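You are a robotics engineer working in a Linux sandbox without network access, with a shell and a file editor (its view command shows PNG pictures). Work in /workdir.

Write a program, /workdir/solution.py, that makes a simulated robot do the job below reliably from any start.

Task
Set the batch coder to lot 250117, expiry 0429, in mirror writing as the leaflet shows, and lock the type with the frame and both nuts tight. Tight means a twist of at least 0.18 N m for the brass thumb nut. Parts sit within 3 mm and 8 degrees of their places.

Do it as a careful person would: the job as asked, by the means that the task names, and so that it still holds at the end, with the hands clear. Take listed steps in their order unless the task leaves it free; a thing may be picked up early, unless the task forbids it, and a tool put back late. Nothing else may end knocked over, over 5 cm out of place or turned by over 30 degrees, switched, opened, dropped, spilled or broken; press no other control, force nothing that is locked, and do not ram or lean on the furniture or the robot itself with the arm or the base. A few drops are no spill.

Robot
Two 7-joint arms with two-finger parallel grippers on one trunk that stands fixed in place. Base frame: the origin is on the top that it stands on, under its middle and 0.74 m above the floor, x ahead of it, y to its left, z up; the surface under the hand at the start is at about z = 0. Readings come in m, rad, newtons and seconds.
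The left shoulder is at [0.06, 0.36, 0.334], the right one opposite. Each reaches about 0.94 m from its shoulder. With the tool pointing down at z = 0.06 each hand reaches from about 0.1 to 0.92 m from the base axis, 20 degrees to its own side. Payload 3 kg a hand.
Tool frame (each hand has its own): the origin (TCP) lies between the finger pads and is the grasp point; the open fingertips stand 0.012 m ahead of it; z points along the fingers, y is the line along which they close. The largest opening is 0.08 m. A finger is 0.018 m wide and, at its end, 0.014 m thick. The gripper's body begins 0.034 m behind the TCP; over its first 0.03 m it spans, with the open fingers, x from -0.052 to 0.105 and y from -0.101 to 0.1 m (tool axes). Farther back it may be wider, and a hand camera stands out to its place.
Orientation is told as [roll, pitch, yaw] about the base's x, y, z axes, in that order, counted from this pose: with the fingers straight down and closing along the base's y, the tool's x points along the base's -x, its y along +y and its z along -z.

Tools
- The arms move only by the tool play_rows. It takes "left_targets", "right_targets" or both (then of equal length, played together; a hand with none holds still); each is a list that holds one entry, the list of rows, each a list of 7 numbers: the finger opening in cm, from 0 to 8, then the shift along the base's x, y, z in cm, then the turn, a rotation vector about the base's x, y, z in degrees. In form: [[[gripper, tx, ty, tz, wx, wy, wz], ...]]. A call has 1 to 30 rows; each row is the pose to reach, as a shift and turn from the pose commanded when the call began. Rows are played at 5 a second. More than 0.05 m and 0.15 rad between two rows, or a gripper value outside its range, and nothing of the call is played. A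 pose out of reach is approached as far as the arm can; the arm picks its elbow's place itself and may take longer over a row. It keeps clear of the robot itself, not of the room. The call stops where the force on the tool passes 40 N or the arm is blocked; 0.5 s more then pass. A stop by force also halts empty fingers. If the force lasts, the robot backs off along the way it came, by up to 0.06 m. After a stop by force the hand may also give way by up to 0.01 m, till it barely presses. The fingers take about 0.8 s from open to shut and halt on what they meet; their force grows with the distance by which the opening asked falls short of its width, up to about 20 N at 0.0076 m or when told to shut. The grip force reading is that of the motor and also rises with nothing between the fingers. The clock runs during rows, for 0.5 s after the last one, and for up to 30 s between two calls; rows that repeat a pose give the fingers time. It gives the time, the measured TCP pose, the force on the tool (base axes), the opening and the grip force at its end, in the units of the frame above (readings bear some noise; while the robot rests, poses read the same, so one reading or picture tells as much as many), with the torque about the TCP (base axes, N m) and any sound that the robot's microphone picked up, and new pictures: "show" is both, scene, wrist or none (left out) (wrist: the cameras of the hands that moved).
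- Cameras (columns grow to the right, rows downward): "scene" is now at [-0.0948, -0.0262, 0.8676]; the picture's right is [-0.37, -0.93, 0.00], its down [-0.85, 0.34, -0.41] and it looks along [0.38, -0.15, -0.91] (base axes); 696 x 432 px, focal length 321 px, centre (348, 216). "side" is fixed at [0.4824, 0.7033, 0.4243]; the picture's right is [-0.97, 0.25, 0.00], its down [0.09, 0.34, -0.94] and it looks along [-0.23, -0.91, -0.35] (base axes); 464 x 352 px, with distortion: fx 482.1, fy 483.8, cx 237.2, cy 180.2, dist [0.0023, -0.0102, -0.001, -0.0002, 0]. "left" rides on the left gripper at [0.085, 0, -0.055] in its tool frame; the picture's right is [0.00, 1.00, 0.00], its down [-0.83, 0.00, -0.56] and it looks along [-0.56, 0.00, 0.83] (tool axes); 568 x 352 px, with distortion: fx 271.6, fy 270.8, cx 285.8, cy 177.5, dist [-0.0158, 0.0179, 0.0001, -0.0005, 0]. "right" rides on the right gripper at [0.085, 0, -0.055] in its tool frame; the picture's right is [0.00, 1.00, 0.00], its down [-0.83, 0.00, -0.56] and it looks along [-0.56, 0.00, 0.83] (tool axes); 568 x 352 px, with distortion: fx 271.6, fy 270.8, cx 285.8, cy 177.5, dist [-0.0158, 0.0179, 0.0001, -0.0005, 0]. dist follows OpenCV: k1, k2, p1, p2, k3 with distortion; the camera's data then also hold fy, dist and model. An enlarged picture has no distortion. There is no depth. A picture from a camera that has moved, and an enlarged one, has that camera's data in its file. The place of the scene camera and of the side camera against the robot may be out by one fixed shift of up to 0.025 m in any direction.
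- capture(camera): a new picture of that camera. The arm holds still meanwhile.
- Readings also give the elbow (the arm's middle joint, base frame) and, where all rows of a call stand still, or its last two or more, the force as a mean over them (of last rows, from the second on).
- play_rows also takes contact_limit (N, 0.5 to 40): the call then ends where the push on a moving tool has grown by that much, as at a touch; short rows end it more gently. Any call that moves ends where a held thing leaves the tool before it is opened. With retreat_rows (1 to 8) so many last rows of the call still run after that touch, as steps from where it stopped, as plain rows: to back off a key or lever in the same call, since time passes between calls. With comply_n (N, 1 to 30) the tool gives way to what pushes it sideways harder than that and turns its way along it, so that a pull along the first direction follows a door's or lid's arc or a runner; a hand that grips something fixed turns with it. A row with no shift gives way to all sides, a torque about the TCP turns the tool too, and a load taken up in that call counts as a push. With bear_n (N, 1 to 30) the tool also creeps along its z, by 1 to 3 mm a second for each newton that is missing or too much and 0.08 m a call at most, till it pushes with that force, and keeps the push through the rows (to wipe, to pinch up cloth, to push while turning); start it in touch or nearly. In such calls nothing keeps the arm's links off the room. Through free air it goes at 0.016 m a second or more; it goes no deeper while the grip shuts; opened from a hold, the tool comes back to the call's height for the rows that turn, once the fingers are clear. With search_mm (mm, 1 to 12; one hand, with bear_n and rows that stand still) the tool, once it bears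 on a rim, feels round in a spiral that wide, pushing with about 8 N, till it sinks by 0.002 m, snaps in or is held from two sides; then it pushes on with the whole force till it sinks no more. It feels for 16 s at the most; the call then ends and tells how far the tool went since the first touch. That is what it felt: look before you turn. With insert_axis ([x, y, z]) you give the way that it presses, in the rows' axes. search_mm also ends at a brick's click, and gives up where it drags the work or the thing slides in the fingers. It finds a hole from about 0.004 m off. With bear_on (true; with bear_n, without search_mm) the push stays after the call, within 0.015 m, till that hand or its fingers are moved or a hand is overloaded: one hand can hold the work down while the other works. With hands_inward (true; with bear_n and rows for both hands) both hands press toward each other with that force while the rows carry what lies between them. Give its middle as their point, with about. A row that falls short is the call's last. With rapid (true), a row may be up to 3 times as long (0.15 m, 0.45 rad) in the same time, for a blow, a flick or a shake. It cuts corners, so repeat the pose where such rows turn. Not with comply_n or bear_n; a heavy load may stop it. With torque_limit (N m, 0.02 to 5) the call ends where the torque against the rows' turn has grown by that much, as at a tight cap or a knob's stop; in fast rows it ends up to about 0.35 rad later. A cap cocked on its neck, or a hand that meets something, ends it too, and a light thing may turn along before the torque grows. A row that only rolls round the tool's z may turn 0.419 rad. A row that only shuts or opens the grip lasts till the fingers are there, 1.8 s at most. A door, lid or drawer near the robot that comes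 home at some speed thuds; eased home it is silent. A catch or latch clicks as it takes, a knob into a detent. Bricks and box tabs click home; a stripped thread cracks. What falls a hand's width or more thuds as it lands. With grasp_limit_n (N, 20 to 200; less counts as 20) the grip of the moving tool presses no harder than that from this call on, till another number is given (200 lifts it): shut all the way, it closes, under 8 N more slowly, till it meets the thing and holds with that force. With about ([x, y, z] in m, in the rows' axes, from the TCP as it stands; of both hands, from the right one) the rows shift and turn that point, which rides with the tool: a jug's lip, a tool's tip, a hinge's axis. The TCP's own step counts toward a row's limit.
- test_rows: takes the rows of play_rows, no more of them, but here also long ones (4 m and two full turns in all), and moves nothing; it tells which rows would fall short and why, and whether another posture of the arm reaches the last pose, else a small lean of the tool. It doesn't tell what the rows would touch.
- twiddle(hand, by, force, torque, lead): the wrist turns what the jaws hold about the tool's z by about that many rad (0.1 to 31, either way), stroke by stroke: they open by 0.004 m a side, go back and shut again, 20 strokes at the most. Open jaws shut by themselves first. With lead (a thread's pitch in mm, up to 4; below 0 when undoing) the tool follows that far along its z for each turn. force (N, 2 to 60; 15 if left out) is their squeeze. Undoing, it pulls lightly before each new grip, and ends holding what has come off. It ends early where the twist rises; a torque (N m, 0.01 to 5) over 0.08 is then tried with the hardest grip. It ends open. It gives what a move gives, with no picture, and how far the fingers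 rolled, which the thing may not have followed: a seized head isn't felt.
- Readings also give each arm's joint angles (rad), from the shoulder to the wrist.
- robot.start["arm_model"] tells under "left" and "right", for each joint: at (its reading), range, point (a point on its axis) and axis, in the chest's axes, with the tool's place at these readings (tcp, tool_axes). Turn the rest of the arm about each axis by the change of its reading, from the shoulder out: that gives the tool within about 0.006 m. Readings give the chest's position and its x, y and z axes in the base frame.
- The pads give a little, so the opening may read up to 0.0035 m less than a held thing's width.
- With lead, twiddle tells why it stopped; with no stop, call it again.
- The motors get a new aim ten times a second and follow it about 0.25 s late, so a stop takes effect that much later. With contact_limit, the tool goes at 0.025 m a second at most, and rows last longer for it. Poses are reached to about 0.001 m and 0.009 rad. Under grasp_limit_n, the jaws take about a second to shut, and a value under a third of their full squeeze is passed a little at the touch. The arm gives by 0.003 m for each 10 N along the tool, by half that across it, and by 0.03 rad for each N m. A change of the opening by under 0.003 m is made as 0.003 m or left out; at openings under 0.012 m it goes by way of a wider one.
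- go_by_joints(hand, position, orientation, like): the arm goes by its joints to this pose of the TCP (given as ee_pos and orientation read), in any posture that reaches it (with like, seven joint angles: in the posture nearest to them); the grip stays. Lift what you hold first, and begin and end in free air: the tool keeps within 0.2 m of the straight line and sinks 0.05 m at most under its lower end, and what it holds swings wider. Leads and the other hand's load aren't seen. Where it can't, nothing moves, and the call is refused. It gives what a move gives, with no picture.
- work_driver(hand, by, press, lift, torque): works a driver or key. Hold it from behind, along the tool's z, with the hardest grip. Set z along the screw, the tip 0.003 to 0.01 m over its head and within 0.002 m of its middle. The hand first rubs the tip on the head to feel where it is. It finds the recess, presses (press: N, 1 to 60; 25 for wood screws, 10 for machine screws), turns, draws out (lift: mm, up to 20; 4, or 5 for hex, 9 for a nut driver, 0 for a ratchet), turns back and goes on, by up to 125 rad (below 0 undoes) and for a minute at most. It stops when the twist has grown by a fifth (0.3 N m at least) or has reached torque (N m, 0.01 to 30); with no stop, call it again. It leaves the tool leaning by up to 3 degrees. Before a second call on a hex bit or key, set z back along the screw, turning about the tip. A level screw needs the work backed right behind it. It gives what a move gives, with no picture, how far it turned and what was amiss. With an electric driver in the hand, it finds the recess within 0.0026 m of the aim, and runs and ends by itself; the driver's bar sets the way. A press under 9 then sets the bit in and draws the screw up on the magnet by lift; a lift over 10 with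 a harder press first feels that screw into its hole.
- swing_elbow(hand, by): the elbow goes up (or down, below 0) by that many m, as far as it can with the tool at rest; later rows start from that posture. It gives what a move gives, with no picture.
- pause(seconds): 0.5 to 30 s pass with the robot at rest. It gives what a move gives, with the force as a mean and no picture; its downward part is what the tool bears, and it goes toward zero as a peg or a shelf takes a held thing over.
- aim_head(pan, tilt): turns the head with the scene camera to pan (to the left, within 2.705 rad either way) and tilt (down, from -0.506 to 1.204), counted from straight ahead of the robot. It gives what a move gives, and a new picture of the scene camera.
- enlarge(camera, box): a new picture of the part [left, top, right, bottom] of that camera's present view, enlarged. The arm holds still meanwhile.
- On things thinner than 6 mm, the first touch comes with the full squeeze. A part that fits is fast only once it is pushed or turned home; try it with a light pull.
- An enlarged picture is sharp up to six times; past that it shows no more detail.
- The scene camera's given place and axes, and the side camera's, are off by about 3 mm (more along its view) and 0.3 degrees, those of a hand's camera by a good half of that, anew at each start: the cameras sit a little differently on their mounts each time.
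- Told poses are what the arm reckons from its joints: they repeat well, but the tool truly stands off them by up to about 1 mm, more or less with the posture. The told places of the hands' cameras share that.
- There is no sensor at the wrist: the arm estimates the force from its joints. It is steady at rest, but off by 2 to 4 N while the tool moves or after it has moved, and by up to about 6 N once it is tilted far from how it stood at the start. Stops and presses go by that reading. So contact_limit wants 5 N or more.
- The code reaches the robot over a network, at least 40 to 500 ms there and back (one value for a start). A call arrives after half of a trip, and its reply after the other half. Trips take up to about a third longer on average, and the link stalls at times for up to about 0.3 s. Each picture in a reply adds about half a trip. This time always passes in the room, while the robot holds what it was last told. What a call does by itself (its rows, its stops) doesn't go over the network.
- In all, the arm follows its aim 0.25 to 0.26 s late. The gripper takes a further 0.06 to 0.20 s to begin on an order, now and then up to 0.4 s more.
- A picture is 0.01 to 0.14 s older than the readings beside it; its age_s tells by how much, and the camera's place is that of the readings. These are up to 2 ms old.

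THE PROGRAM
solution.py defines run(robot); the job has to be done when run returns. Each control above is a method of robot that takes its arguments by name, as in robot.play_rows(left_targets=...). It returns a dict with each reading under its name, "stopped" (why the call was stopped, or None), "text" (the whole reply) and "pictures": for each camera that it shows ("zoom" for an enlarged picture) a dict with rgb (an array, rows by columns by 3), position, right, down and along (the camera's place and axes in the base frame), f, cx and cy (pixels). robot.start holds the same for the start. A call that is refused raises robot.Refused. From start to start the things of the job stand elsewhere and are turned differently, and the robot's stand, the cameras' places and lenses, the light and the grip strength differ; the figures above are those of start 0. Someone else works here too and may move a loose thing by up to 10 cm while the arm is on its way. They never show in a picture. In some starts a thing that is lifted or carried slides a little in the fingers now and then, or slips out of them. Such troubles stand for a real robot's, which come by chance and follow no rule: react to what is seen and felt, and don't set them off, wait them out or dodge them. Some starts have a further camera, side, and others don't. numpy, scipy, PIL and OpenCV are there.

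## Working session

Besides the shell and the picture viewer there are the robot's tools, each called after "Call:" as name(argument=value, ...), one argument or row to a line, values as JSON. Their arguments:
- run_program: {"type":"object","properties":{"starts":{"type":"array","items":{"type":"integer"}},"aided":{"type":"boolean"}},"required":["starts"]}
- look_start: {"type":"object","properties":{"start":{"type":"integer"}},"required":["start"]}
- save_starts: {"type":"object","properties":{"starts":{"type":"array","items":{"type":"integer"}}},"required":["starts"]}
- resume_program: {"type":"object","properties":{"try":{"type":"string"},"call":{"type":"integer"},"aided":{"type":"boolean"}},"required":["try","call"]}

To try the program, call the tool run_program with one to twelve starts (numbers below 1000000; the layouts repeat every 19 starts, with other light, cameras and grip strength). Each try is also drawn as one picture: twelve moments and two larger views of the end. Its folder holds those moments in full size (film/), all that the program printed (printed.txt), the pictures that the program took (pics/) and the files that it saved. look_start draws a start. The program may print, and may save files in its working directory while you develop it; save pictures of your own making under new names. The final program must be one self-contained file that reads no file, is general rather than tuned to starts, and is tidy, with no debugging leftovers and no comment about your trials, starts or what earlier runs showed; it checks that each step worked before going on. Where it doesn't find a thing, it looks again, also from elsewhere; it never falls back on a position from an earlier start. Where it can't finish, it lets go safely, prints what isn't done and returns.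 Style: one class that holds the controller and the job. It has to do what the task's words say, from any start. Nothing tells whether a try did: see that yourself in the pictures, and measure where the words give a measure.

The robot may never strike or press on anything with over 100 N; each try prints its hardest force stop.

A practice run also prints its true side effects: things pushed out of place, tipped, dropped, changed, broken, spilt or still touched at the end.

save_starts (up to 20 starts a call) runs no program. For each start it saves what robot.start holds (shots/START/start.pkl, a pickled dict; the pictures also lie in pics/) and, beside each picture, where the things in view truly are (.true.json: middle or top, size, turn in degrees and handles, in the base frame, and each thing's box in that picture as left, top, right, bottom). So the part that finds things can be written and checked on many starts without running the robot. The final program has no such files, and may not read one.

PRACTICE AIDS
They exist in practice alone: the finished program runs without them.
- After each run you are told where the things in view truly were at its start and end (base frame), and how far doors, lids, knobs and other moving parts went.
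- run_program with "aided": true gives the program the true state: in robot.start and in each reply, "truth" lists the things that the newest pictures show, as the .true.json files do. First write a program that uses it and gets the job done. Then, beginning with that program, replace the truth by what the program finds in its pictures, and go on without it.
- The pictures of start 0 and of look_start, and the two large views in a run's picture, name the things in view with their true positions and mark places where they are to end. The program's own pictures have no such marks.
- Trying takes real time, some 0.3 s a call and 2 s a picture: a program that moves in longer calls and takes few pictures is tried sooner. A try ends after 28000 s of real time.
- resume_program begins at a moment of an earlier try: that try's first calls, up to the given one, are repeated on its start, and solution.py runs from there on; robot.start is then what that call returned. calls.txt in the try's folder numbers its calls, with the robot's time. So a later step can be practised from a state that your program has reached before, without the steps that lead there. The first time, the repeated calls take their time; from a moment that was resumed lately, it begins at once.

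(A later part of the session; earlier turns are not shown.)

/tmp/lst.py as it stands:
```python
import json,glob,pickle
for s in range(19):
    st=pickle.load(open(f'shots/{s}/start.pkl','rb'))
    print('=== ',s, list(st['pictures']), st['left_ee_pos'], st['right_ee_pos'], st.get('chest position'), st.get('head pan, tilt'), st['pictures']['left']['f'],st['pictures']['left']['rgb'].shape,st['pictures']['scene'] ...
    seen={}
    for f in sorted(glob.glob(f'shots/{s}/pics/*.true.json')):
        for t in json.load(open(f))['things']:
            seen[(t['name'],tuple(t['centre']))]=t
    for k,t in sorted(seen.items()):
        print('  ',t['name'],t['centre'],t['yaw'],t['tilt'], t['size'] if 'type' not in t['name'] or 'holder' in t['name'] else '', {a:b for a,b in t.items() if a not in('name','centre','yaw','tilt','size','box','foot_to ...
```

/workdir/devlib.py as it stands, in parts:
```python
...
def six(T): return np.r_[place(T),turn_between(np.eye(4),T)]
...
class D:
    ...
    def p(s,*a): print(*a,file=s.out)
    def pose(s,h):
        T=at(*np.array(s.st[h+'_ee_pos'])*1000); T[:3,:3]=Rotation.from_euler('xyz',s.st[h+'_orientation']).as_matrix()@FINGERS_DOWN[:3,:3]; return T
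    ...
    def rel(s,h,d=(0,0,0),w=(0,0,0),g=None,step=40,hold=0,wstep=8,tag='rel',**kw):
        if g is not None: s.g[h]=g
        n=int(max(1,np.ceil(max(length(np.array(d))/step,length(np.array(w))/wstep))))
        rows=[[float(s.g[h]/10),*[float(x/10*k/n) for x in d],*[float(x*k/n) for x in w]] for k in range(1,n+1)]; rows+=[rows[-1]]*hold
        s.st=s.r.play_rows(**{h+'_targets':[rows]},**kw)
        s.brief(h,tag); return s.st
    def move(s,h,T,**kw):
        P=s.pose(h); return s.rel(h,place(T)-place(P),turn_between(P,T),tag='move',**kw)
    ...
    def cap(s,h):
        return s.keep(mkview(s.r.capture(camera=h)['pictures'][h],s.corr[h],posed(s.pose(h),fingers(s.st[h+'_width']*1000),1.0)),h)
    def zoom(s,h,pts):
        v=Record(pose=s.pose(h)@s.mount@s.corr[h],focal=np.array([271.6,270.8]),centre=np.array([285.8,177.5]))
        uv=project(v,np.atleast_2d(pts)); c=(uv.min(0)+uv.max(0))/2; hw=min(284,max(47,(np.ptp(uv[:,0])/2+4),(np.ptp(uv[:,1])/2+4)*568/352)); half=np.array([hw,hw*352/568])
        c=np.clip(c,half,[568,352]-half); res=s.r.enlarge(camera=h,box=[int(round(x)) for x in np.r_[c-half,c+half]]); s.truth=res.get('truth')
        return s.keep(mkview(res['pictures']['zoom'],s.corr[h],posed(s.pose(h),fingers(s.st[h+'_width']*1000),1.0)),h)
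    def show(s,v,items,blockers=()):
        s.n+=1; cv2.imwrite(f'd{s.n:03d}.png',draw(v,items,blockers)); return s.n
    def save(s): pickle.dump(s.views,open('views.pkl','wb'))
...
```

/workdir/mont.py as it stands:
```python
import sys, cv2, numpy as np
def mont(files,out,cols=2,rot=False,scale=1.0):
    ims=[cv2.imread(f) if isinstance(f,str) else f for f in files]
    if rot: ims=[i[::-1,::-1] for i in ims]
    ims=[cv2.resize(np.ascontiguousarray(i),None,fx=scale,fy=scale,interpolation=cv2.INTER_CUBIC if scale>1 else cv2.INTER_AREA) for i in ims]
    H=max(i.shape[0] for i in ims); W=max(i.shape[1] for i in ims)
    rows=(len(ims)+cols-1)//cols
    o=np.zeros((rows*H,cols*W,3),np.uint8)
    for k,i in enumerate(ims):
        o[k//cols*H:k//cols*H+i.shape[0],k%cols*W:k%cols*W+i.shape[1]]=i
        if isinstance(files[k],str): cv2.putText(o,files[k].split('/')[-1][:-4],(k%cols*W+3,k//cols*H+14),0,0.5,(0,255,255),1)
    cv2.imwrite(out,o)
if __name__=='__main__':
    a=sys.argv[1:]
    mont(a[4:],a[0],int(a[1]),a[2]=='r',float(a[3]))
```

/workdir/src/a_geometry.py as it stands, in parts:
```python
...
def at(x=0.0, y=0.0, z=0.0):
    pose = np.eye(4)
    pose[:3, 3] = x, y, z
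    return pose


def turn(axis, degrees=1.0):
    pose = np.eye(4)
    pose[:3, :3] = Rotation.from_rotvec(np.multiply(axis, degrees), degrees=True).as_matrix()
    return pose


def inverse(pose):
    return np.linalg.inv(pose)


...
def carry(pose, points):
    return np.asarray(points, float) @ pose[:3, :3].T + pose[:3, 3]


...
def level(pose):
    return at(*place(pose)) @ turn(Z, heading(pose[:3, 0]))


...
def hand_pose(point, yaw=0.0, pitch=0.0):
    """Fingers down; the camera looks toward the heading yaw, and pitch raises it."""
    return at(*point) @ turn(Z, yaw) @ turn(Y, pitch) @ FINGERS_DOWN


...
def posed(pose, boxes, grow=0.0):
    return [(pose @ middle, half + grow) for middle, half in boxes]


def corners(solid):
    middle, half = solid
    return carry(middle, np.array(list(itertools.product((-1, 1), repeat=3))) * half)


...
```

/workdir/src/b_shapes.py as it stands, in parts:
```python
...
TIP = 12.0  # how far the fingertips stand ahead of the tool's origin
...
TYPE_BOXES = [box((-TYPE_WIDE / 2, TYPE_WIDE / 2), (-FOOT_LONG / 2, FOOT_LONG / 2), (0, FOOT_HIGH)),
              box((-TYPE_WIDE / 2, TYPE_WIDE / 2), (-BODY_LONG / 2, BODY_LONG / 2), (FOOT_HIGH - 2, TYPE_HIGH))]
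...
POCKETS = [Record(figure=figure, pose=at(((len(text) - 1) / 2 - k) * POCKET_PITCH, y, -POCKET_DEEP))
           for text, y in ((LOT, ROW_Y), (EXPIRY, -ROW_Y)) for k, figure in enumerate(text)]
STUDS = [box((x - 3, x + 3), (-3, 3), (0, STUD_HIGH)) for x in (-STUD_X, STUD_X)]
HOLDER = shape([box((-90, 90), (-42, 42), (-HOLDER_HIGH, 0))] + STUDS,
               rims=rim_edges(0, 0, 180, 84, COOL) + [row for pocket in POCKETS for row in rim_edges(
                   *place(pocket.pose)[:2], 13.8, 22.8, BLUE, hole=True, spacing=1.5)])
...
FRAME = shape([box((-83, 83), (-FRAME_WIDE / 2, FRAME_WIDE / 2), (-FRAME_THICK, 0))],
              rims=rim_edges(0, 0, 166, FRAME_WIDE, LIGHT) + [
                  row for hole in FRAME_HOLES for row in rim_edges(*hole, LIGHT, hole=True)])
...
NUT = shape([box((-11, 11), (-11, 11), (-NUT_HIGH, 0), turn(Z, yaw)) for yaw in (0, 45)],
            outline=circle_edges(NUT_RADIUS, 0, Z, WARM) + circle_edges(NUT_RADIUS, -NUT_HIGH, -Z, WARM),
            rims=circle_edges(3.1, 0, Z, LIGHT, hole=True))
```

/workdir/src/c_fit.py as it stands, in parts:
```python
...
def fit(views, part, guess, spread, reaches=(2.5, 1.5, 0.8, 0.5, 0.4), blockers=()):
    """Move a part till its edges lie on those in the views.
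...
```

View /workdir/start0/pics/000_scene.png

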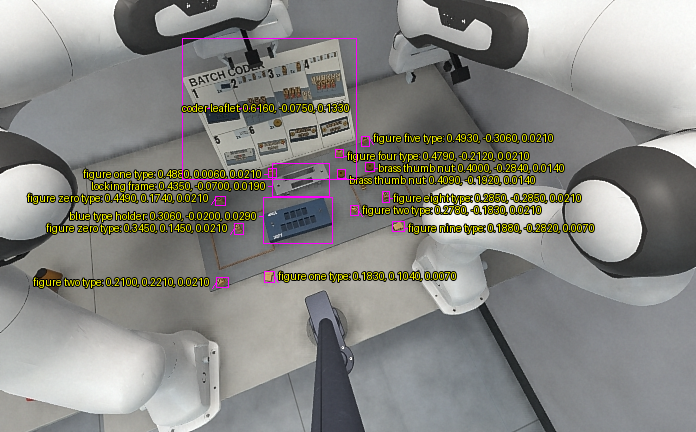

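```bash
cd /workdir; cat runs/007_start14/log.txt | cut -c1-260 | tail -60; ls runs/007_start14 runs/007_start14/film
```

```text
rel 100.0 left [483.8 147.7  86.6] [ -0.17  -0.29 -48.99] F [0.7, 0.6, -0.6] T [-0.06, 0.21, -0.03] w 0.0162 33.1  
move 104.2 left [304.  -44.9  98. ] [ 0.17  0.   89.5 ] F [0.8, -0.3, -1.7] T [0.0, 0.24, -0.08] w 0.0162 33.3  
move 105.6 left [304.4 -44.8  66.6] [ 0.23  0.11 90.01] F [-0.7, 0.5, -1.5] T [0.01, 0.07, -0.17] w 0.0162 33.1  
  look err [ 0.33  0.23 13.11 -0.34 -1.26 -0.13] held [ 0.45  0.08 -0.48 -0.3  -1.11 -0.22] H [ 0.02  0.24  0.2  -0.09 -0.02  0.15] 0.98 0.93 10
move 106.5 left [303.8 -45.2  62.9] [-0.29 -1.26 90.53] F [-0.3, -0.3, -0.7] T [0.06, 0.11, -0.14] w 0.0162 32.5  
  look err [-0.29 -0.04  9.12 -0.07 -0.59  0.2 ] held [ 0.05  0.05  0.01 -0.19 -0.63 -0.07] H [ 0.32 -0.04  0.35  0.05  0.07  0.1 ] 0.8 1.0 11
rel 113.8 left [303.4 -45.9  52.9] [-0.52 -1.72 89.78] F [-0.6, 1.5, -0.1] T [-0.1, 0.0, -0.14] w 0.0162 32.9 stopped in row 3 (left hand): it sank and bears again, or is held from two sides; the commanded pose is now the measured one ['the left tool went sinc
  look err [ 1.16 -0.72 -2.64  0.17  0.18 -0.48] held [ 1.08  0.   -1.63  0.01  0.3   0.  ] H [ 0.14  0.45  0.12 -0.   -0.01 -0.06] 0.38 0.79 12
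rel 115.1 left [303.2 -45.9  53.1] [-0.52 -1.72 89.78] F [-1.7, 1.2, 0.5] T [-0.1, 0.02, -0.1] w 0.0202 0.0  
rel 116.5 left [303.5 -46.2  72.8] [-0.52 -1.72 89.78] F [-0.2, 1.5, -0.3] T [-0.15, 0.1, -0.1] w 0.0202 0.2  
move 117.5 left [303.1 -45.8 122.7] [-0.57 -1.6  89.78] F [0.8, 0.5, -1.2] T [-0.05, 0.2, -0.14] w 0.0202 0.0  
move 122.0 left [ 246.7 -136.3   96.9] [  0.     0.   -65.03] F [0.4, 1.3, -1.9] T [-0.04, 0.16, -0.08] w 0.036 0.1  
type [ 0.74 -0.13 -0.52  0.   -0.55 -0.37] 1.0
move 123.1 left [ 245.5 -134.5   49. ] [  0.     0.   -65.03] F [-1.4, -0.7, -1.1] T [0.02, -0.01, 0.07] w 0.036 0.1  
move 124.1 left [ 245.2 -135.5   36.8] [  0.     0.   -65.49] F [0.0, 0.2, 0.1] T [-0.07, 0.09, -0.02] w 0.036 0.0  
rel 125.1 left [ 245.2 -135.5   36.7] [  0.     0.   -65.49] F [-0.1, 0.4, -0.2] T [-0.06, 0.08, -0.01] w 0.0162 32.5  
rel 126.1 left [ 245.8 -135.6   87.2] [  0.     0.   -65.49] F [-0.3, 0.6, -1.0] T [-0.04, 0.06, -0.13] w 0.0162 32.8  
move 130.6 left [336.2  21.7  98.3] [ 0.52 -0.06 89.5 ] F [-0.2, 0.7, -0.7] T [0.1, 0.12, -0.13] w 0.0162 33.1  
move 132.1 left [336.3  23.   66.6] [ 0.   -0.29 90.3 ] F [-0.6, 1.1, -0.9] T [0.05, -0.02, 0.04] w 0.0162 32.9  
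  look err [-0.4   1.21 13.36 -0.01 -0.07  0.52] held [-0.32  0.63  0.17 -0.01 -0.36  0.06] H [-0.58 -0.95 -0.03  0.14 -0.1  -0.13] 0.84 0.85 13
move 133.0 left [335.9  21.1  63.2] [-0.11 -0.34 89.9 ] F [0.2, -0.3, -0.7] T [0.21, 0.08, -0.02] w 0.0162 33.4  
  look err [ 1.91  0.2  10.03  0.63 -0.99  0.07] held [ 0.5  -0.54 -0.44  0.1  -0.47  0.07] H [ 0.08  0.19 -0.75 -0.43  0.5   0.11] 0.92 0.85 14
rel 136.8 left [335.   22.1  52.7] [-0.17 -0.23 90.01] F [0.7, 0.8, -0.6] T [0.06, 0.03, 0.04] w 0.0162 32.8 stopped in row 3 (left hand): it sank and bears again, or is held from two sides; the commanded pose is now the measured one ['the left tool went since
  look err [ 1.01 -0.58 -0.47  0.79 -1.13  0.2 ] held [-0.09  0.    0.14  0.01 -0.02  0.  ] H [-0.04 -0.    0.14 -0.09  0.   -0.02] 0.69 0.82 15
rel 138.2 left [335.   22.1  52.7] [-0.11 -0.23 90.01] F [-0.1, 1.0, -1.5] T [0.05, 0.06, 0.02] w 0.0202 0.1  
rel 139.5 left [334.9  22.3  72.6] [-0.11 -0.11 90.01] F [0.3, 0.4, -0.8] T [0.02, 0.12, -0.08] w 0.0202 0.0  
move 141.0 left [334.9  22.6 122.1] [-0.23 -0.11 90.01] F [0.0, 0.2, -0.3] T [0.05, 0.14, -0.07] w 0.0799 0.1  
move 142.4 left [349.2  16.  118.8] [ -0.29  -0.17 115.22] F [-1.6, 0.5, -0.7] T [-0.04, -0.05, 0.04] w 0.0799 0.0  ["left hand out of reach, approached as far as the arm can: row 4 (row 4: the arm would meet the robot's body; short by 0.004 m and 0.105 rad)"]
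frame [-0.68  0.07 -0.78 -0.   -0.14 -0.14] 1.0 16
move 143.2 left [349.5  16.  118.9] [ -0.29  -0.17 115.79] F [-0.7, -0.6, -0.3] T [0.03, 0.04, 0.01] w 0.0799 0.1  ["left hand out of reach, approached as far as the arm can: row 1 (row 1: the arm would meet the robot's body; short by 0.006 m and 0.122 rad)"]
move 144.0 left [349.5  16.  118.8] [ -0.29  -0.17 115.79] F [-0.7, -0.5, -0.2] T [0.02, 0.05, 0.01] w 0.0799 0.1  ["left hand out of reach, approached as far as the arm can: row 1 (row 1: the arm would meet the robot's body; short by 0.007 m and 0.14 rad)"]
rel 145.4 left [349.5  15.9 118.7] [ -0.29  -0.17 115.79] F [-0.8, -0.5, -0.4] T [0.02, 0.03, 0.02] w 0.0 25.6  
rel 146.1 left [349.5  16.  118.7] [ -0.29  -0.17 115.79] F [-0.6, -0.6, -0.4] T [0.02, 0.05, 0.0] w 0.0 25.8  ["left hand out of reach, approached as far as the arm can: row 1 (row 1: the arm would meet the robot's body; short by 0.03 m and 0.0 rad)"]
move 146.9 left [349.5  15.9 118.7] [ -0.29  -0.17 115.79] F [-0.6, -0.6, -0.3] T [0.03, 0.05, 0.01] w 0.0 25.1  ["left hand out of reach, approached as far as the arm can: row 1 (row 1: the arm would meet the robot's body; short by 0.003 m and 0.14 rad)"]
  look err [ -36.49   28.75   80.06   -1.19    0.83 -153.43] held [ 0.13 -0.47 -0.64 -0.22 -1.11  0.31] H [ 0.04  0.36 -0.3   0.02 -0.11 -0.38] 0.11 0.98 17
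move 147.8 left [349.5  15.9 118.7] [ -0.29  -0.17 115.79] F [-0.6, -0.4, -0.3] T [0.01, 0.04, 0.02] w 0.0 25.7  ["left hand out of reach, approached as far as the arm can: row 1 (row 1: the arm would meet the robot's body; short by 0.004 m and 0.14 rad)"]
  look err [ -37.07   28.6    79.99   -0.9     0.88 -153.28] held [ 0.58 -0.16 -0.1   0.01  0.21  0.14] H [-0.02  0.02 -0.02  0.   -0.   -0.02] 0.1 0.97 18
rel 156.5 left [349.7  18.2  62.2] [  0.    -0.29 115.91] F [-0.6, 0.0, -0.2] T [0.0, -0.04, -0.03] w 0.0061 0.0 stopped in row 3 (left hand): the force on the tool passed its limit at 40 N (the readings are from after the stop); the commanded pose is now the 
  look err [ -38.77   29.37   22.89    0.36    0.86 -152.26] held [ 0.32  0.67 -0.59 -0.2   1.17  0.84] H [-0.21 -0.84 -0.06  0.21 -0.08 -0.07] 0.11 0.99 19
rel 158.0 left [349.6  18.4  62.1] [ -0.06  -0.29 115.91] F [-0.3, 0.2, -0.2] T [-0.01, 0.03, -0.03] w 0.0698 0.0  ['stops so far: 1, the hardest at 40 N']
  look err [ -38.21   29.03   22.56    0.81    1.29 -151.5 ] held [-0.44  0.53 -0.28 -0.21  0.47  0.75] H [-0.11  0.   -0.06  0.07 -0.05 -0.02] 0.1 0.94 20
rel 159.1 left [349.2  18.9 122.6] [ -0.06  -0.17 115.91] F [0.9, -0.9, -0.6] T [0.24, 0.08, -0.11] w 0.0698 0.1  ['stops so far: 1, the hardest at 40 N']
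move 160.5 left [349.5  18.5 122. ] [ -0.06  -0.17 115.91] F [0.6, -0.1, -1.0] T [0.17, 0.06, -0.08] w 0.04 0.0  ["left hand out of reach, approached as far as the arm can: row 1 (row 1: the arm would meet the robot's body; short by 0.007 m and 0.14 rad)", 'st
nut [ 0.44  0.16  0.02  0.19 -0.19  0.  ] 0.5316455696202531 22
move 161.3 left [349.4  18.5 122. ] [ -0.06  -0.17 115.91] F [0.5, -0.2, -1.0] T [0.17, 0.06, -0.09] w 0.04 0.0  ["left hand out of reach, approached as far as the arm can: row 1 (row 1: the arm would meet the robot's body; short by 0.008 m and 0.14 rad)", 'st
move 162.1 left [349.4  18.5 122. ] [ -0.06  -0.17 115.91] F [0.4, -0.2, -1.1] T [0.19, 0.04, -0.09] w 0.04 0.1  ["left hand out of reach, approached as far as the arm can: row 1 (row 1: the arm would meet the robot's body; short by 0.009 m and 0.14 rad)", 'st
rel 163.3 left [349.4  18.5 122. ] [ -0.06  -0.17 115.91] F [0.3, -0.2, -1.2] T [0.17, 0.02, -0.08] w 0.0 25.4  ['stops so far: 1, the hardest at 40 N']
rel 164.0 left [349.2  18.5 124.7] [ -0.06  -0.17 115.91] F [-0.4, 0.0, -2.1] T [0.17, -0.05, -0.08] w 0.0 25.9  ["left hand out of reach, approached as far as the arm can: row 1 (row 1: the arm would meet the robot's body; short by 0.032 m and 0.0 rad)", 'sto
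move 164.8 left [349.4  18.5 124.8] [ -0.06  -0.17 115.91] F [-0.4, -0.2, -1.9] T [0.19, -0.05, -0.08] w 0.0 25.4  ["left hand out of reach, approached as far as the arm can: row 1 (row 1: the arm would meet the robot's body; short by 0.003 m and 0.14 rad)", '
  look err [  31.57   29.92   87.35    0.12    0.25 -153.54] held [-1.03 -0.13 -1.01 -0.   -0.03  0.  ] F [-0.14  0.95  4.95  0.02 -0.02 -0.12] 0.21 0.05 23
move 165.7 left [349.3  18.5 124.8] [ -0.06  -0.17 115.91] F [-0.6, 0.0, -2.2] T [0.18, -0.08, -0.07] w 0.0 25.7  ["left hand out of reach, approached as far as the arm can: row 1 (row 1: the arm would meet the robot's body; short by 0.004 m and 0.14 rad)", 's
  look err [  31.44   30.04   87.33    0.1     0.24 -153.54] held [ 0.02 -0.25 -0.02  0.   -0.01 -0.  ] F [ 2.38  0.5   4.11  0.04 -0.06  0.14] 0.17 0.18 24
rel 166.9 left [349.8  18.9 119. ] [ -0.06  -0.29 115.91] F [-0.2, 0.0, 0.3] T [0.07, 0.07, -0.02] w 0.0 25.9  ['stops so far: 1, the hardest at 40 N']
  look err [  29.99   30.02   82.9     0.18    0.24 -153.54] held [1.19 0.01 1.36 0.01 0.17 0.  ] F [ 2.3   0.45  4.14  0.04 -0.08  0.08] 0.24 0.2 25
rel 168.1 left [349.6  18.7 115.2] [ 0.06 -0.11 75.57] F [-0.9, 1.0, -0.4] T [-0.04, -0.06, -0.04] w 0.0 25.6  ['stops so far: 1, the hardest at 40 N']
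  look err [ 31.33  29.51  78.29  -0.38  -0.22 166.13] held [-0.95  0.27 -0.8   0.03  0.04 -0.  ] F [-0.04  0.01  5.56 -0.    0.01 -0.  ] 0.07 0.0 26
rel 169.2 left [349.8  18.9 110.9] [-0.11 -0.17 35.81] F [-0.5, 1.0, -1.7] T [-0.05, 0.1, -0.04] w 0.0 25.6  ['stops so far: 1, the hardest at 40 N']
  look err [ 30.83  29.35  74.11  -0.18  -0.48 126.36] held [ 0.13  0.02  0.12 -0.   -0.    0.  ] F [ 0.07 -0.11  5.39 -0.   -0.01  0.02] 0.0 0.0 27
rel 170.4 left [349.1  18.7 106.6] [ 0.   -0.4  -4.53] F [-1.0, -1.2, -0.9] T [0.19, 0.04, -0.12] w 0.0 26.1  ['stops so far: 1, the hardest at 40 N']
  look err [30.54 28.58 69.87  0.21 -0.53 86.03] held [ 0.07  0.12  0.07 -0.   -0.    0.  ] F [-0.    0.01  5.51  0.   -0.04  0.16] 0.19 0.25 28
runs/007_start14:
calls.txt
d001.png
d002.png
d003.png
d004.png
d005.png
d006.png
d007.png
d008.png
d009.png
d010.png
d011.png
d012.png
d013.png
d014.png
d015.png
d016.png
d017.png
d018.png
d019.png
d020.png
d021.png
d022.png
d023.png
d024.png
d025.png
d026.png
d027.png
d028.png
film
film.png
log.txt
pics
printed.txt
solution.py
views.pkl

runs/007_start14/film:
00_0s.png
01_14s.png
02_29s.png
03_43s.png
04_56s.png
05_73s.png
06_90s.png
07_104s.png
08_122s.png
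09_138s.png
10_157s.png
11_171s.png
```

```bash
cd /workdir; cut -c1-150 runs/007_start14/calls.txt | sed -n 78,110p; grep -n "calib" runs/007_start14/log.txt; python3 /tmp/lst.py | sed -n '/===  14/,/===  15/p' | cut -c1-200
```

```text
78 113.8 s play_rows
79 113.8 s enlarge
80 115.1 s play_rows
81 116.5 s play_rows
82 117.5 s play_rows
83 122.0 s play_rows
84 122.1 s enlarge
85 123.1 s play_rows
86 124.1 s play_rows
87 125.1 s play_rows
88 126.1 s play_rows
89 130.6 s play_rows
90 132.1 s play_rows
91 132.2 s enlarge
92 133.0 s play_rows
93 133.0 s enlarge
94 136.8 s play_rows
95 136.8 s enlarge
96 138.2 s play_rows
97 139.5 s play_rows
98 141.0 s play_rows
99 142.4 s play_rows
100 142.4 s capture
101 143.2 s play_rows
102 144.0 s play_rows
103 145.4 s play_rows
104 146.1 s play_rows
105 146.9 s play_rows
106 146.9 s enlarge
107 147.8 s play_rows
108 147.8 s enlarge
109 156.5 s play_rows
110 156.6 s enlarge
18:calib [-1.55 -0.78 -2.2   0.07 -0.05 -0.   -0.56 -0.08 -0.19]
===  14 ['scene', 'right', 'left', 'side'] [0.4809, 0.2559, 0.2976] [0.5326, -0.1723, 0.2778] [0.0001, 0.0001, 0.334] None 271.6 (352, 568, 3) 478.4
   blue type holder [0.32, -0.02, 0.029] -90.0 0 [0.18, 0.084, 0.041] 
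   brass thumb nut [0.396, 0.15, 0.014] -90.0 0 [0.026, 0.026, 0.011] 
   brass thumb nut [0.407, -0.141, 0.014] -170.0 0 [0.026, 0.026, 0.011] 
   coder leaflet [0.625, -0.02, 0.133] -90.0 0 [0.42, 0.193, 0.265] 
   figure five type [0.418, -0.306, 0.021] 99.0 0  
   figure four type [0.483, -0.168, 0.021] -113.0 0  
   figure nine type [0.246, -0.136, 0.021] 115.0 0  
   figure one type [0.206, 0.298, 0.021] 27.0 0  
   figure one type [0.345, 0.149, 0.021] -85.0 0  
   figure seven type [0.274, -0.295, 0.021] 87.0 0  
   figure three type [0.345, -0.189, 0.021] -88.0 0  
   figure two type [0.28, 0.222, 0.021] 77.0 0  
   figure two type [0.283, 0.293, 0.021] 147.0 0  
   figure zero type [0.429, 0.201, 0.021] 47.0 0  
   figure zero type [0.484, 0.147, 0.021] 131.0 0  
   locking frame [0.435, -0.02, 0.019] -90.0 0 [0.166, 0.058, 0.005] 
===  15 ['scene', 'right', 'left', 'side'] [0.6052, 0.2766, 0.3504] [0.5584, -0.2204, 0.2901] [0.0, -0.0001, 0.3341] None 271.6 (352, 568, 3) 559.5
```

```bash
cd /workdir; cat > solution.py <<'EOF'
import sys; sys.path.insert(0,'/workdir')
from devlib import *
def run(robot):
    d=D(robot); h='left'
    H=at(320,-20,32)@turn(Z,-90)
    d.corr[h]=at(-1.55,-.78,-2.2)@turn([.07,-.05,0])
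    setb=[b for k in (0,1,7,6,5) for b in posed(H@POCKETS[k].pose,TYPE_BOXES,1)]
    F=at(435,-20,21)@turn(Z,-90)
    d.move(h,hand_pose((380,0,140),0),g=80)
    G=hand_pose((0,0,TIP-5.5),0); d.move(h,at(0,0,70)@F@G)
    v=d.cap(h); Ff,q=fit([v],FRAME,F,[3,3,1,.5,.5,2]); d.p('frame',six(inverse(F)@Ff),q,d.show(v,[(FRAME,Ff)])); F=level(Ff); F[2,3]=21
    d.move(h,at(0,0,12)@F@G); d.move(h,F@G,contact_limit=8); d.show(d.cap(h),[]); d.rel(h,g=0,grasp_limit_n=50); d.rel(h,(0,0,60)); held=inverse(G)
    d.move(h,H@at(0,0,30)@inverse(held))
    def look():
        nonlocal H,held
        P=d.pose(h)@held; v=d.zoom(h,carry(P,[[83,29,0],[83,-29,0],[-83,29,0],[-83,-29,0]]))
        Pf,q=fit([v],FRAME,P,[2,1,2,1,2,1],blockers=setb); Hf,q2=fit([v],HOLDER,H,[1,1,1,.3,.3,.5],blockers=setb+posed(Pf,FRAME.boxes,1)+posed(H,STUDS,1))
        e=six(inverse(Hf)@Pf); d.p('  look err',e,'held',six(inverse(P)@Pf),'H',six(inverse(H)@Hf),round(q,2),round(q2,2),d.show(v,[(FRAME,Pf),(HOLDER,Hf)],setb))
        H=Hf; held=inverse(d.pose(h))@Pf; return e
    look(); d.move(h,H@at(0,0,25)@inverse(held)); look()
    d.rel(h,bear_n=8,search_mm=3,hold=2); look()
    d.rel(h,g=70); look(); d.rel(h,(0,0,60)); d.show(d.cap(h),[])
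    N=at(396,150,19)@turn(Z,-90); G=hand_pose((0,0,TIP-7),0)
    d.move(h,at(0,0,60)@N@G,g=40); v=d.zoom(h,corners(posed(N,NUT.boxes,8)[0])); Nf,q=fit([v],NUT,N,[3,3,2,1,1,.1]); d.p('nut',six(inverse(N)@Nf),q,d.show(v,[(NUT,Nf)]))
    N=level(Nf); N[2,3]=19; d.move(h,at(0,0,12)@N@G); d.move(h,N@G,contact_limit=8); d.rel(h,g=0,grasp_limit_n=30); d.rel(h,(0,0,70)); held=inverse(G)
    d.move(h,H@at(-69,0,45)@inverse(held))
    def look():
        nonlocal H,held
        P=d.pose(h)@held; v=d.zoom(h,carry(P,[[25,30,0],[25,-30,0],[-25,30,-30],[-25,-30,-30]]))
        Pf,q=fit([v],NUT,P,[2,1,2,1,2,.1]); Ff,q2=fit([v],FRAME,H@at(0,0,5.5),[1,1,1,.3,.3,.5],blockers=setb+posed(Pf,NUT.boxes,3)+posed(H,STUDS,1))
        e=six(inverse(H@at(-69,0,0))@Pf); d.p('  look err',e,'held',six(inverse(P)@Pf),'F',six(inverse(H)@Ff),round(q,2),round(q2,2),d.show(v,[(NUT,Pf),(FRAME,Ff)],setb))
        held=inverse(d.pose(h))@Pf; return e
    look(); d.move(h,H@at(-69,0,31)@inverse(held)); look()
    d.rel(h,(0,0,-6),step=2,contact_limit=6); look()
    pickle.dump((H,held,d.corr,setb),open('/workdir/state.pkl','wb'))
    for i in range(3):
        d.rel(h,w=(0,0,40*(-1 if i else 1)),wstep=20,bear_n=5); look()
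    d.save()
EOF
```

```text
(no output)
```

Call:
resume_program(
  try="007_start14",
  call=98,
)

```text
start 14: the program ran to its end; ended at 180 s after 36 calls; force stops 1, the hardest at 40 N; side effects: coder chase is still touched; picture: runs/008_start14/film.png
truly, at the start (base frame, m): blue type holder middle [0.32, -0.02, 0.029], turned -90.0 degrees; figure zero type middle [0.429, 0.201, 0.021], turned 47.0 degrees; figure zero type middle [0.484, 0.147, 0.021], turned 131.0 degrees; figure one type middle [0.345, 0.149, 0.021], turned -85.0 degrees; figure one type middle [0.206, 0.298, 0.021], turned 27.0 degrees; figure two type middle [0.28, 0.222, 0.021], turned 77.0 degrees; figure two type middle [0.283, 0.293, 0.021], turned 147.0 degrees; figure four type middle [0.483, -0.168, 0.021], turned -113.0 degrees; figure five type middle [0.418, -0.306, 0.021], turned 99.0 degrees; figure seven type middle [0.274, -0.295, 0.021], turned 87.0 degrees; figure nine type middle [0.246, -0.136, 0.021], turned 115.0 degrees; locking frame middle [0.435, -0.02, 0.019], turned -90.0 degrees; brass thumb nut middle [0.396, 0.15, 0.014], turned -90.0 degrees; brass thumb nut middle [0.407, -0.141, 0.014], turned -170.0 degrees; coder leaflet middle [0.625, -0.02, 0.133], turned -90.0 degrees; figure three type middle [0.345, -0.189, 0.021], turned -88.0 degrees
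truly, at the end (base frame, m): blue type holder middle [0.32, -0.02, 0.029], turned -90.0 degrees; figure zero type middle [0.335, -0.062, 0.039], turned -90.0 degrees; figure zero type middle [0.303, -0.045, 0.039], turned -90.0 degrees; figure one type middle [0.335, -0.046, 0.039], turned -90.0 degrees; figure one type middle [0.206, 0.298, 0.021], turned 27.0 degrees; figure two type middle [0.303, -0.029, 0.038], turned -90.0 degrees; figure two type middle [0.283, 0.293, 0.021], turned 147.0 degrees; figure four type middle [0.483, -0.168, 0.021], turned -113.0 degrees; figure five type middle [0.418, -0.306, 0.021], turned 99.0 degrees; figure seven type middle [0.274, -0.295, 0.021], turned 87.0 degrees; figure nine type middle [0.336, 0.022, 0.037], turned -90.0 degrees; locking frame middle [0.319, -0.02, 0.044], turned -92.0 degrees; brass thumb nut middle [0.411, 0.087, 0.014], turned -91.0 degrees; brass thumb nut middle [0.407, -0.141, 0.014], turned -170.0 degrees; coder work board middle [0.35, -0.02, 0.008], turned -90.0 degrees; figure three type middle [0.345, -0.189, 0.021], turned -88.0 degrees
```

```bash
cd /workdir; cat runs/008_start14/log.txt | cut -c1-420; python3 mont.py v/a.png 3 n 0.8 runs/008_start14/d00[1-9].png
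```

```text
move 143.9 left [380.8   0.1 140.2] [-0.17  0.11 -0.11] F [-2.3, -0.8, -0.9] T [0.15, -0.15, -0.12] w 0.0799 0.1  
move 146.9 left [434.7 -19.9  97.3] [  0.23   0.   -90.01] F [-0.8, -0.8, -1.2] T [0.12, 0.02, 0.01] w 0.0799 0.0  
frame [ 0.05 -0.14 -1.47 -0.04 -0.09 -0.2 ] 0.9977777777777778 1
move 148.0 left [435.  -20.5  40. ] [  0.11   0.11 -90.18] F [-1.2, 0.8, -0.3] T [-0.04, -0.06, -0.03] w 0.0799 0.0  
move 149.1 left [434.7 -20.   27.4] [ -0.4   -0.11 -90.18] F [-1.1, 1.6, -0.7] T [-0.18, 0.01, -0.11] w 0.0799 0.1  
rel 150.8 left [434.4 -19.9  27. ] [ -0.29  -0.11 -90.18] F [-0.6, 1.9, -0.1] T [-0.11, 0.06, -0.13] w 0.0572 32.9  
rel 151.8 left [434.4 -19.9  87.8] [ -0.17  -0.4  -90.24] F [0.5, -0.2, -2.1] T [0.02, 0.16, -0.14] w 0.0572 32.7  
move 153.1 left [320.2 -19.8  67.9] [  0.11   0.06 -90.07] F [-0.4, -0.2, -1.8] T [-0.01, 0.15, -0.01] w 0.0572 32.7  
  look err [-0.6   0.43 28.94  0.47  0.3  -0.14] held [-0.39  0.22 -0.46  0.36  0.24 -0.07] H [0. 0. 0. 0. 0. 0.] 0.9 0.0 3
move 154.0 left [320.  -20.8  63.8] [ -0.29   0.   -89.61] F [0.6, 0.7, -1.9] T [-0.04, 0.24, 0.01] w 0.0572 33.0  
  look err [ 0.35  0.3  24.7   0.1   0.2   0.54] held [ 0.01  0.11  0.06  0.02 -0.1   0.05] H [ 0.1  -0.01  0.2  -0.01 -0.06 -0.17] 0.91 1.0 4
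rel 164.4 left [317.7 -19.4  53.3] [  0.4   -4.01 -91.9 ] F [1.1, -0.6, -0.1] T [0.29, 0.04, -0.02] w 0.0572 32.7 stopped in row 3 (left hand): it sank and bears again, or is held from two sides; the commanded pose is now the measured one ['the left tool went since the first touch: [-0.002, 0.0016, -0.0073]', 'stopped in row 3 (left hand): it sank and bears again, or is held from two sides; the commanded pose is now 
  look err [-0.45 -1.93 13.99  0.45 -5.99 -2.14] held [ 0.05 -0.17 -0.38 -0.27 -2.14 -0.37] H [-0.06 -0.16 -0.18 -0.01  0.04  0.02] 0.95 1.0 5
rel 165.5 left [317.7 -19.4  53.2] [  0.23  -3.5  -91.9 ] F [0.4, -0.3, -1.6] T [0.26, 0.0, -0.06] w 0.0702 0.0  
  look err [-0.56 -1.84 13.95  0.07 -6.13 -2.01] held [-0.16  0.3   0.07 -0.21 -0.64  0.13] H [-0.12  0.19 -0.01 -0.01  0.02 -0.01] 0.95 0.96 6
rel 166.6 left [317.7 -19.5 113.6] [  0.34  -3.61 -91.9 ] F [-0.7, 0.9, 0.1] T [-0.15, 0.1, -0.05] w 0.0702 0.1  
move 168.2 left [395.7 150.9  83.7] [ -0.52  -0.17 -90.01] F [-1.1, 0.3, -0.8] T [0.02, -0.11, -0.08] w 0.04 0.1  
nut [-0.34  0.43 -0.13  0.    0.01 -0.  ] 0.0 8
move 169.3 left [396.8 148.7  34.9] [  0.06   0.11 -90.01] F [-0.3, -0.4, -1.5] T [0.08, 0.11, -0.05] w 0.04 0.1  
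move 170.3 left [396.3 151.   25.1] [  0.06   0.11 -89.9 ] F [-0.8, 0.1, -1.2] T [0.05, 0.09, -0.1] w 0.04 0.1  
rel 171.5 left [396.2 151.   25. ] [  0.06   0.11 -89.9 ] F [-0.6, 0.1, -0.9] T [0.04, 0.1, -0.1] w 0.0 24.9  
rel 172.5 left [396.5 150.7  95.1] [  0.17  -0.11 -89.9 ] F [0.7, -0.1, -0.2] T [-0.08, 0.24, -0.14] w 0.0 24.9  
move 173.9 left [319.9  49.5  80.8] [  0.29   0.34 -90.3 ] F [-0.3, -0.1, 0.3] T [0.03, 0.08, -0.04] w 0.0 25.3  
  look err [-0.   -0.48 44.17  0.31  0.31 -0.14] held [ 0.44 -0.15  0.39 -0.01 -0.03  0.  ] F [-0.75  0.43  6.27  0.06  0.03 -0.08] 0.04 0.46 9
move 174.8 left [320.2  49.3  68.5] [ -0.17  -0.11 -90.3 ] F [-0.1, -0.2, -0.5] T [0.0, 0.18, -0.03] w 0.0 25.0  
  look err [ 0.34 -0.08 32.   -0.13 -0.14 -0.14] held [ 0.11  0.14  0.12  0.01  0.01 -0.  ] F [-0.68  0.53  6.03  0.06 -0.01  0.08] 0.04 0.47 10
rel 176.0 left [320.7  49.5  62.6] [ -0.17  -0.11 -90.3 ] F [-0.9, -0.6, -0.8] T [0.07, 0.11, -0.05] w 0.0 25.4  
  look err [-0.04  0.47 25.92 -0.13 -0.13 -0.14] held [-0.19  0.04 -0.18  0.    0.01  0.  ] F [-0.5   0.75  5.98  0.07 -0.04  0.12] 0.0 0.44 11
rel 177.3 left [320.4  49.9  61.5] [ -0.4   -0.06 -62.68] F [-0.2, 0.0, 0.3] T [0.09, 0.09, -0.09] w 0.0 0.0 stopped in row 2 (left hand): the force on the tool passed its limit at 40 N (the readings are from after the stop); the commanded pose is now the measured one ['stops so far: 1, the hardest at 40 N', 'stopped in row 2 (left hand): the force on the tool passed its limit at 40 N (the readings are from after the
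  look err [-0.05  0.58 25.35 -0.34 -0.16 27.48] held [ 0.5   0.02  0.53 -0.    0.02  0.  ] F [-0.95 -0.5   5.55  0.28 -0.06 -0.92] 0.0 0.7 12
rel 178.4 left [321.   50.4  61.2] [  -0.29    0.   -103.3 ] F [-1.1, 2.7, 7.2] T [0.2, 0.08, -0.06] w 0.0 0.1  ['stops so far: 1, the hardest at 40 N']
  look err [ -0.41   0.56  25.11  -0.25   0.04 -13.14] held [ 0.06 -0.01  0.06 -0.   -0.   -0.  ] F [-0.85 -0.65  5.82  0.48 -0.01 -0.99] 0.0 0.82 13
rel 179.6 left [321.   49.3  61.3] [  -0.23    0.11 -143.18] F [0.4, -0.2, 1.1] T [0.01, 0.09, -0.13] w 0.0 0.1  ['stops so far: 1, the hardest at 40 N']
  look err [  0.35   0.03  25.2   -0.12   0.23 -53.02] held [ 0. -0. -0. -0.  0. -0.] F [-0.47 -1.35  5.79  0.34 -0.03 -1.48] 0.0 0.43 14
```

View /workdir/v/a.png

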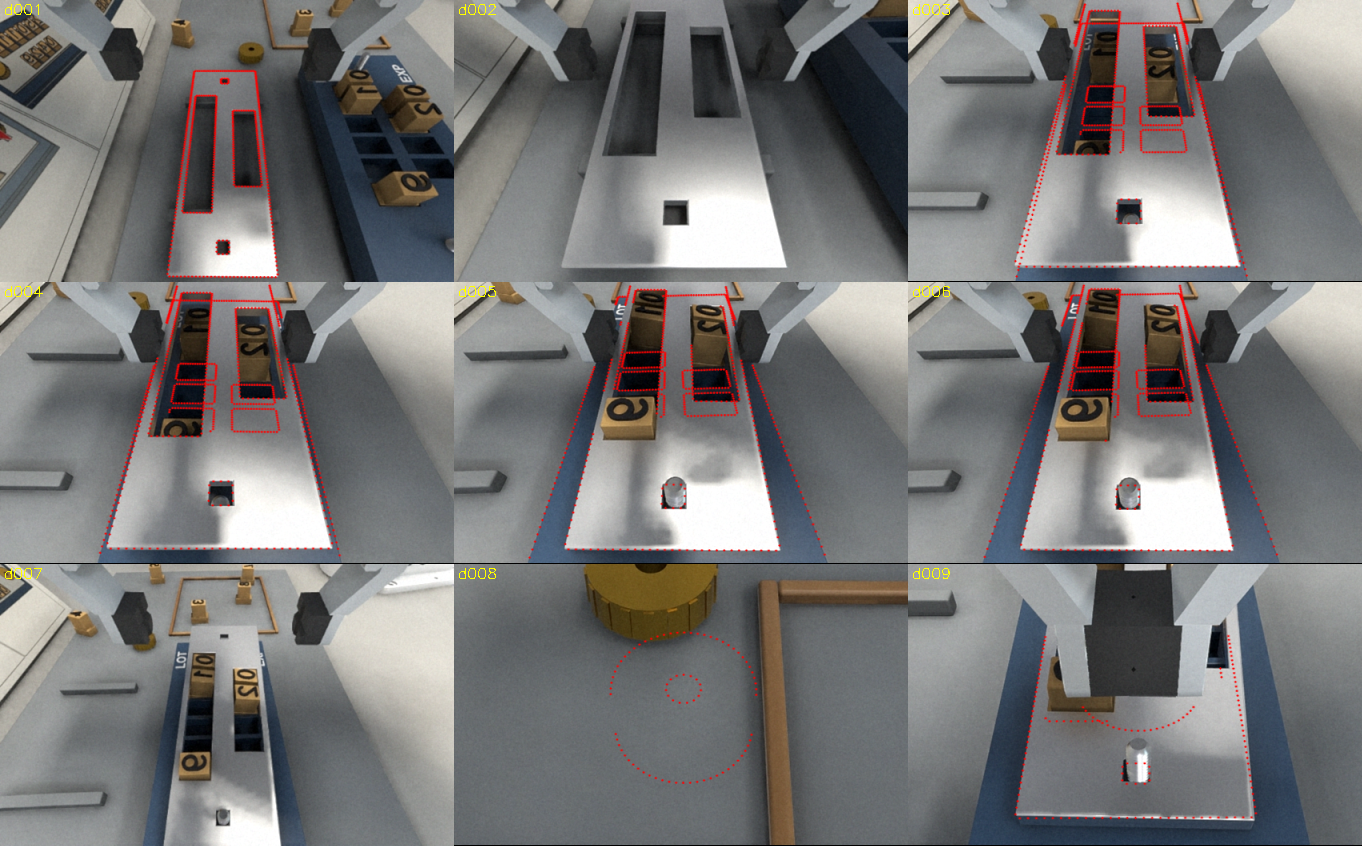

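```bash
cd /workdir; cat > solution.py <<'EOF'
import sys; sys.path.insert(0,'/workdir')
from devlib import *
def run(robot):
    d=D(robot); h='left'
    H=at(320,-20,32)@turn(Z,-90)
    d.corr[h]=at(-1.55,-.78,-2.2)@turn([.07,-.05,0])
    setb=[b for k in (0,1,7,6,5) for b in posed(H@POCKETS[k].pose,TYPE_BOXES,1)]
    F=at(435,-20,21)@turn(Z,-90)
    d.move(h,hand_pose((380,0,140),0),g=80)
    G=hand_pose((0,0,TIP-5.5),0); d.move(h,at(0,0,70)@F@G)
    v=d.cap(h); Ff,q=fit([v],FRAME,F,[3,3,1,.5,.5,2]); F=level(Ff); F[2,3]=21
    v=d.cap(h); H,q=fit([v],HOLDER,H,[1,1,1,.3,.3,.5],blockers=setb+posed(H,STUDS,1)); d.p('H',six(H),q)
    d.move(h,at(0,0,12)@F@G); d.move(h,F@G,contact_limit=8); d.rel(h,g=0,grasp_limit_n=50); d.rel(h,(0,0,60)); held=inverse(G)
    d.move(h,H@at(0,0,27)@inverse(held))
    def look(upd=True):
        nonlocal H,held
        P=d.pose(h)@held; v=d.zoom(h,carry(P,[[83,29,0],[83,-29,0],[-83,29,0],[-83,-29,0]]))
        Pf,q=fit([v],FRAME,P,[2,1,2,1,2,1],blockers=setb); Hf,q2=fit([v],HOLDER,H,[1,1,1,.3,.3,.5],blockers=setb+posed(Pf,FRAME.boxes,1)+posed(H,STUDS,1))
        e=six(inverse(Hf)@Pf); d.p('  look err',e,'held',six(inverse(P)@Pf),'H',six(inverse(H)@Hf),round(q,2),round(q2,2),d.show(v,[(FRAME,Pf),(HOLDER,Hf)],setb))
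        if q2>.5: H=Hf
        held=inverse(d.pose(h))@Pf; return e
    look(); look()
    err=lambda: six(inverse(H)@d.pose(h)@held)
    for off in [(0,0,0),(0,.6,0),(0,-.6,0),(0,1.2,0),(0,-1.2,0),(.6,0,0),(1.2,0,0),(-1.2,0,0),(0,0,.5),(0,0,1),(0,0,0)]:
        for i in range(3):
            d.move(h,H@at(off[0],off[1],24.5)@turn(Z,off[2])@inverse(held),hold=1); d.p('   at',err())
        d.move(h,H@at(off[0],off[1],16)@turn(Z,off[2])@inverse(held),step=1.5,contact_limit=10); d.p('OFF',off,'->',err())
        look()
        d.rel(h,(0,0,26-err()[2]),step=3)
    d.save()
EOF
```

```text
(no output)
```

Call:
resume_program(
  try="007_start14",
  call=98,
)

```text
start 14: the program ran to its end; ended at 217 s after 77 calls; force stops 0; side effects: coder frame is still touched; picture: runs/009_start14/film.png
truly, at the start (base frame, m): blue type holder middle [0.32, -0.02, 0.029], turned -90.0 degrees; figure zero type middle [0.429, 0.201, 0.021], turned 47.0 degrees; figure zero type middle [0.484, 0.147, 0.021], turned 131.0 degrees; figure one type middle [0.345, 0.149, 0.021], turned -85.0 degrees; figure one type middle [0.206, 0.298, 0.021], turned 27.0 degrees; figure two type middle [0.28, 0.222, 0.021], turned 77.0 degrees; figure two type middle [0.283, 0.293, 0.021], turned 147.0 degrees; figure four type middle [0.483, -0.168, 0.021], turned -113.0 degrees; figure five type middle [0.418, -0.306, 0.021], turned 99.0 degrees; figure seven type middle [0.274, -0.295, 0.021], turned 87.0 degrees; figure nine type middle [0.246, -0.136, 0.021], turned 115.0 degrees; locking frame middle [0.435, -0.02, 0.019], turned -90.0 degrees; brass thumb nut middle [0.396, 0.15, 0.014], turned -90.0 degrees; brass thumb nut middle [0.407, -0.141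, 0.014], turned -170.0 degrees; coder leaflet middle [0.625, -0.02, 0.133], turned -90.0 degrees; figure three type middle [0.345, -0.189, 0.021], turned -88.0 degrees
truly, at the end (base frame, m): blue type holder middle [0.32, -0.02, 0.029], turned -90.0 degrees; figure zero type middle [0.336, -0.063, 0.037], turned -90.0 degrees; figure zero type middle [0.304, -0.046, 0.037], turned -90.0 degrees; figure one type middle [0.336, -0.046, 0.037], turned -90.0 degrees; figure one type middle [0.206, 0.298, 0.021], turned 27.0 degrees; figure two type middle [0.304, -0.029, 0.037], turned -90.0 degrees; figure two type middle [0.283, 0.293, 0.021], turned 147.0 degrees; figure four type middle [0.483, -0.168, 0.021], turned -113.0 degrees; figure five type middle [0.418, -0.306, 0.021], turned 99.0 degrees; figure nine type middle [0.336, 0.022, 0.037], turned -90.0 degrees; locking frame middle [0.321, -0.02, 0.057], turned -90.0 degrees; brass thumb nut middle [0.396, 0.15, 0.014], turned -90.0 degrees; brass thumb nut middle [0.407, -0.141, 0.014], turned -170.0 degrees; coder work board middle [0.35, -0.02, 0.008], turned -90.0 degrees; figure three type middle [0.345, -0.189, 0.021], turned -88.0 degrees; figure eight type middle [0.285, -0.235, 0.021], turned -93.0 degrees
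```

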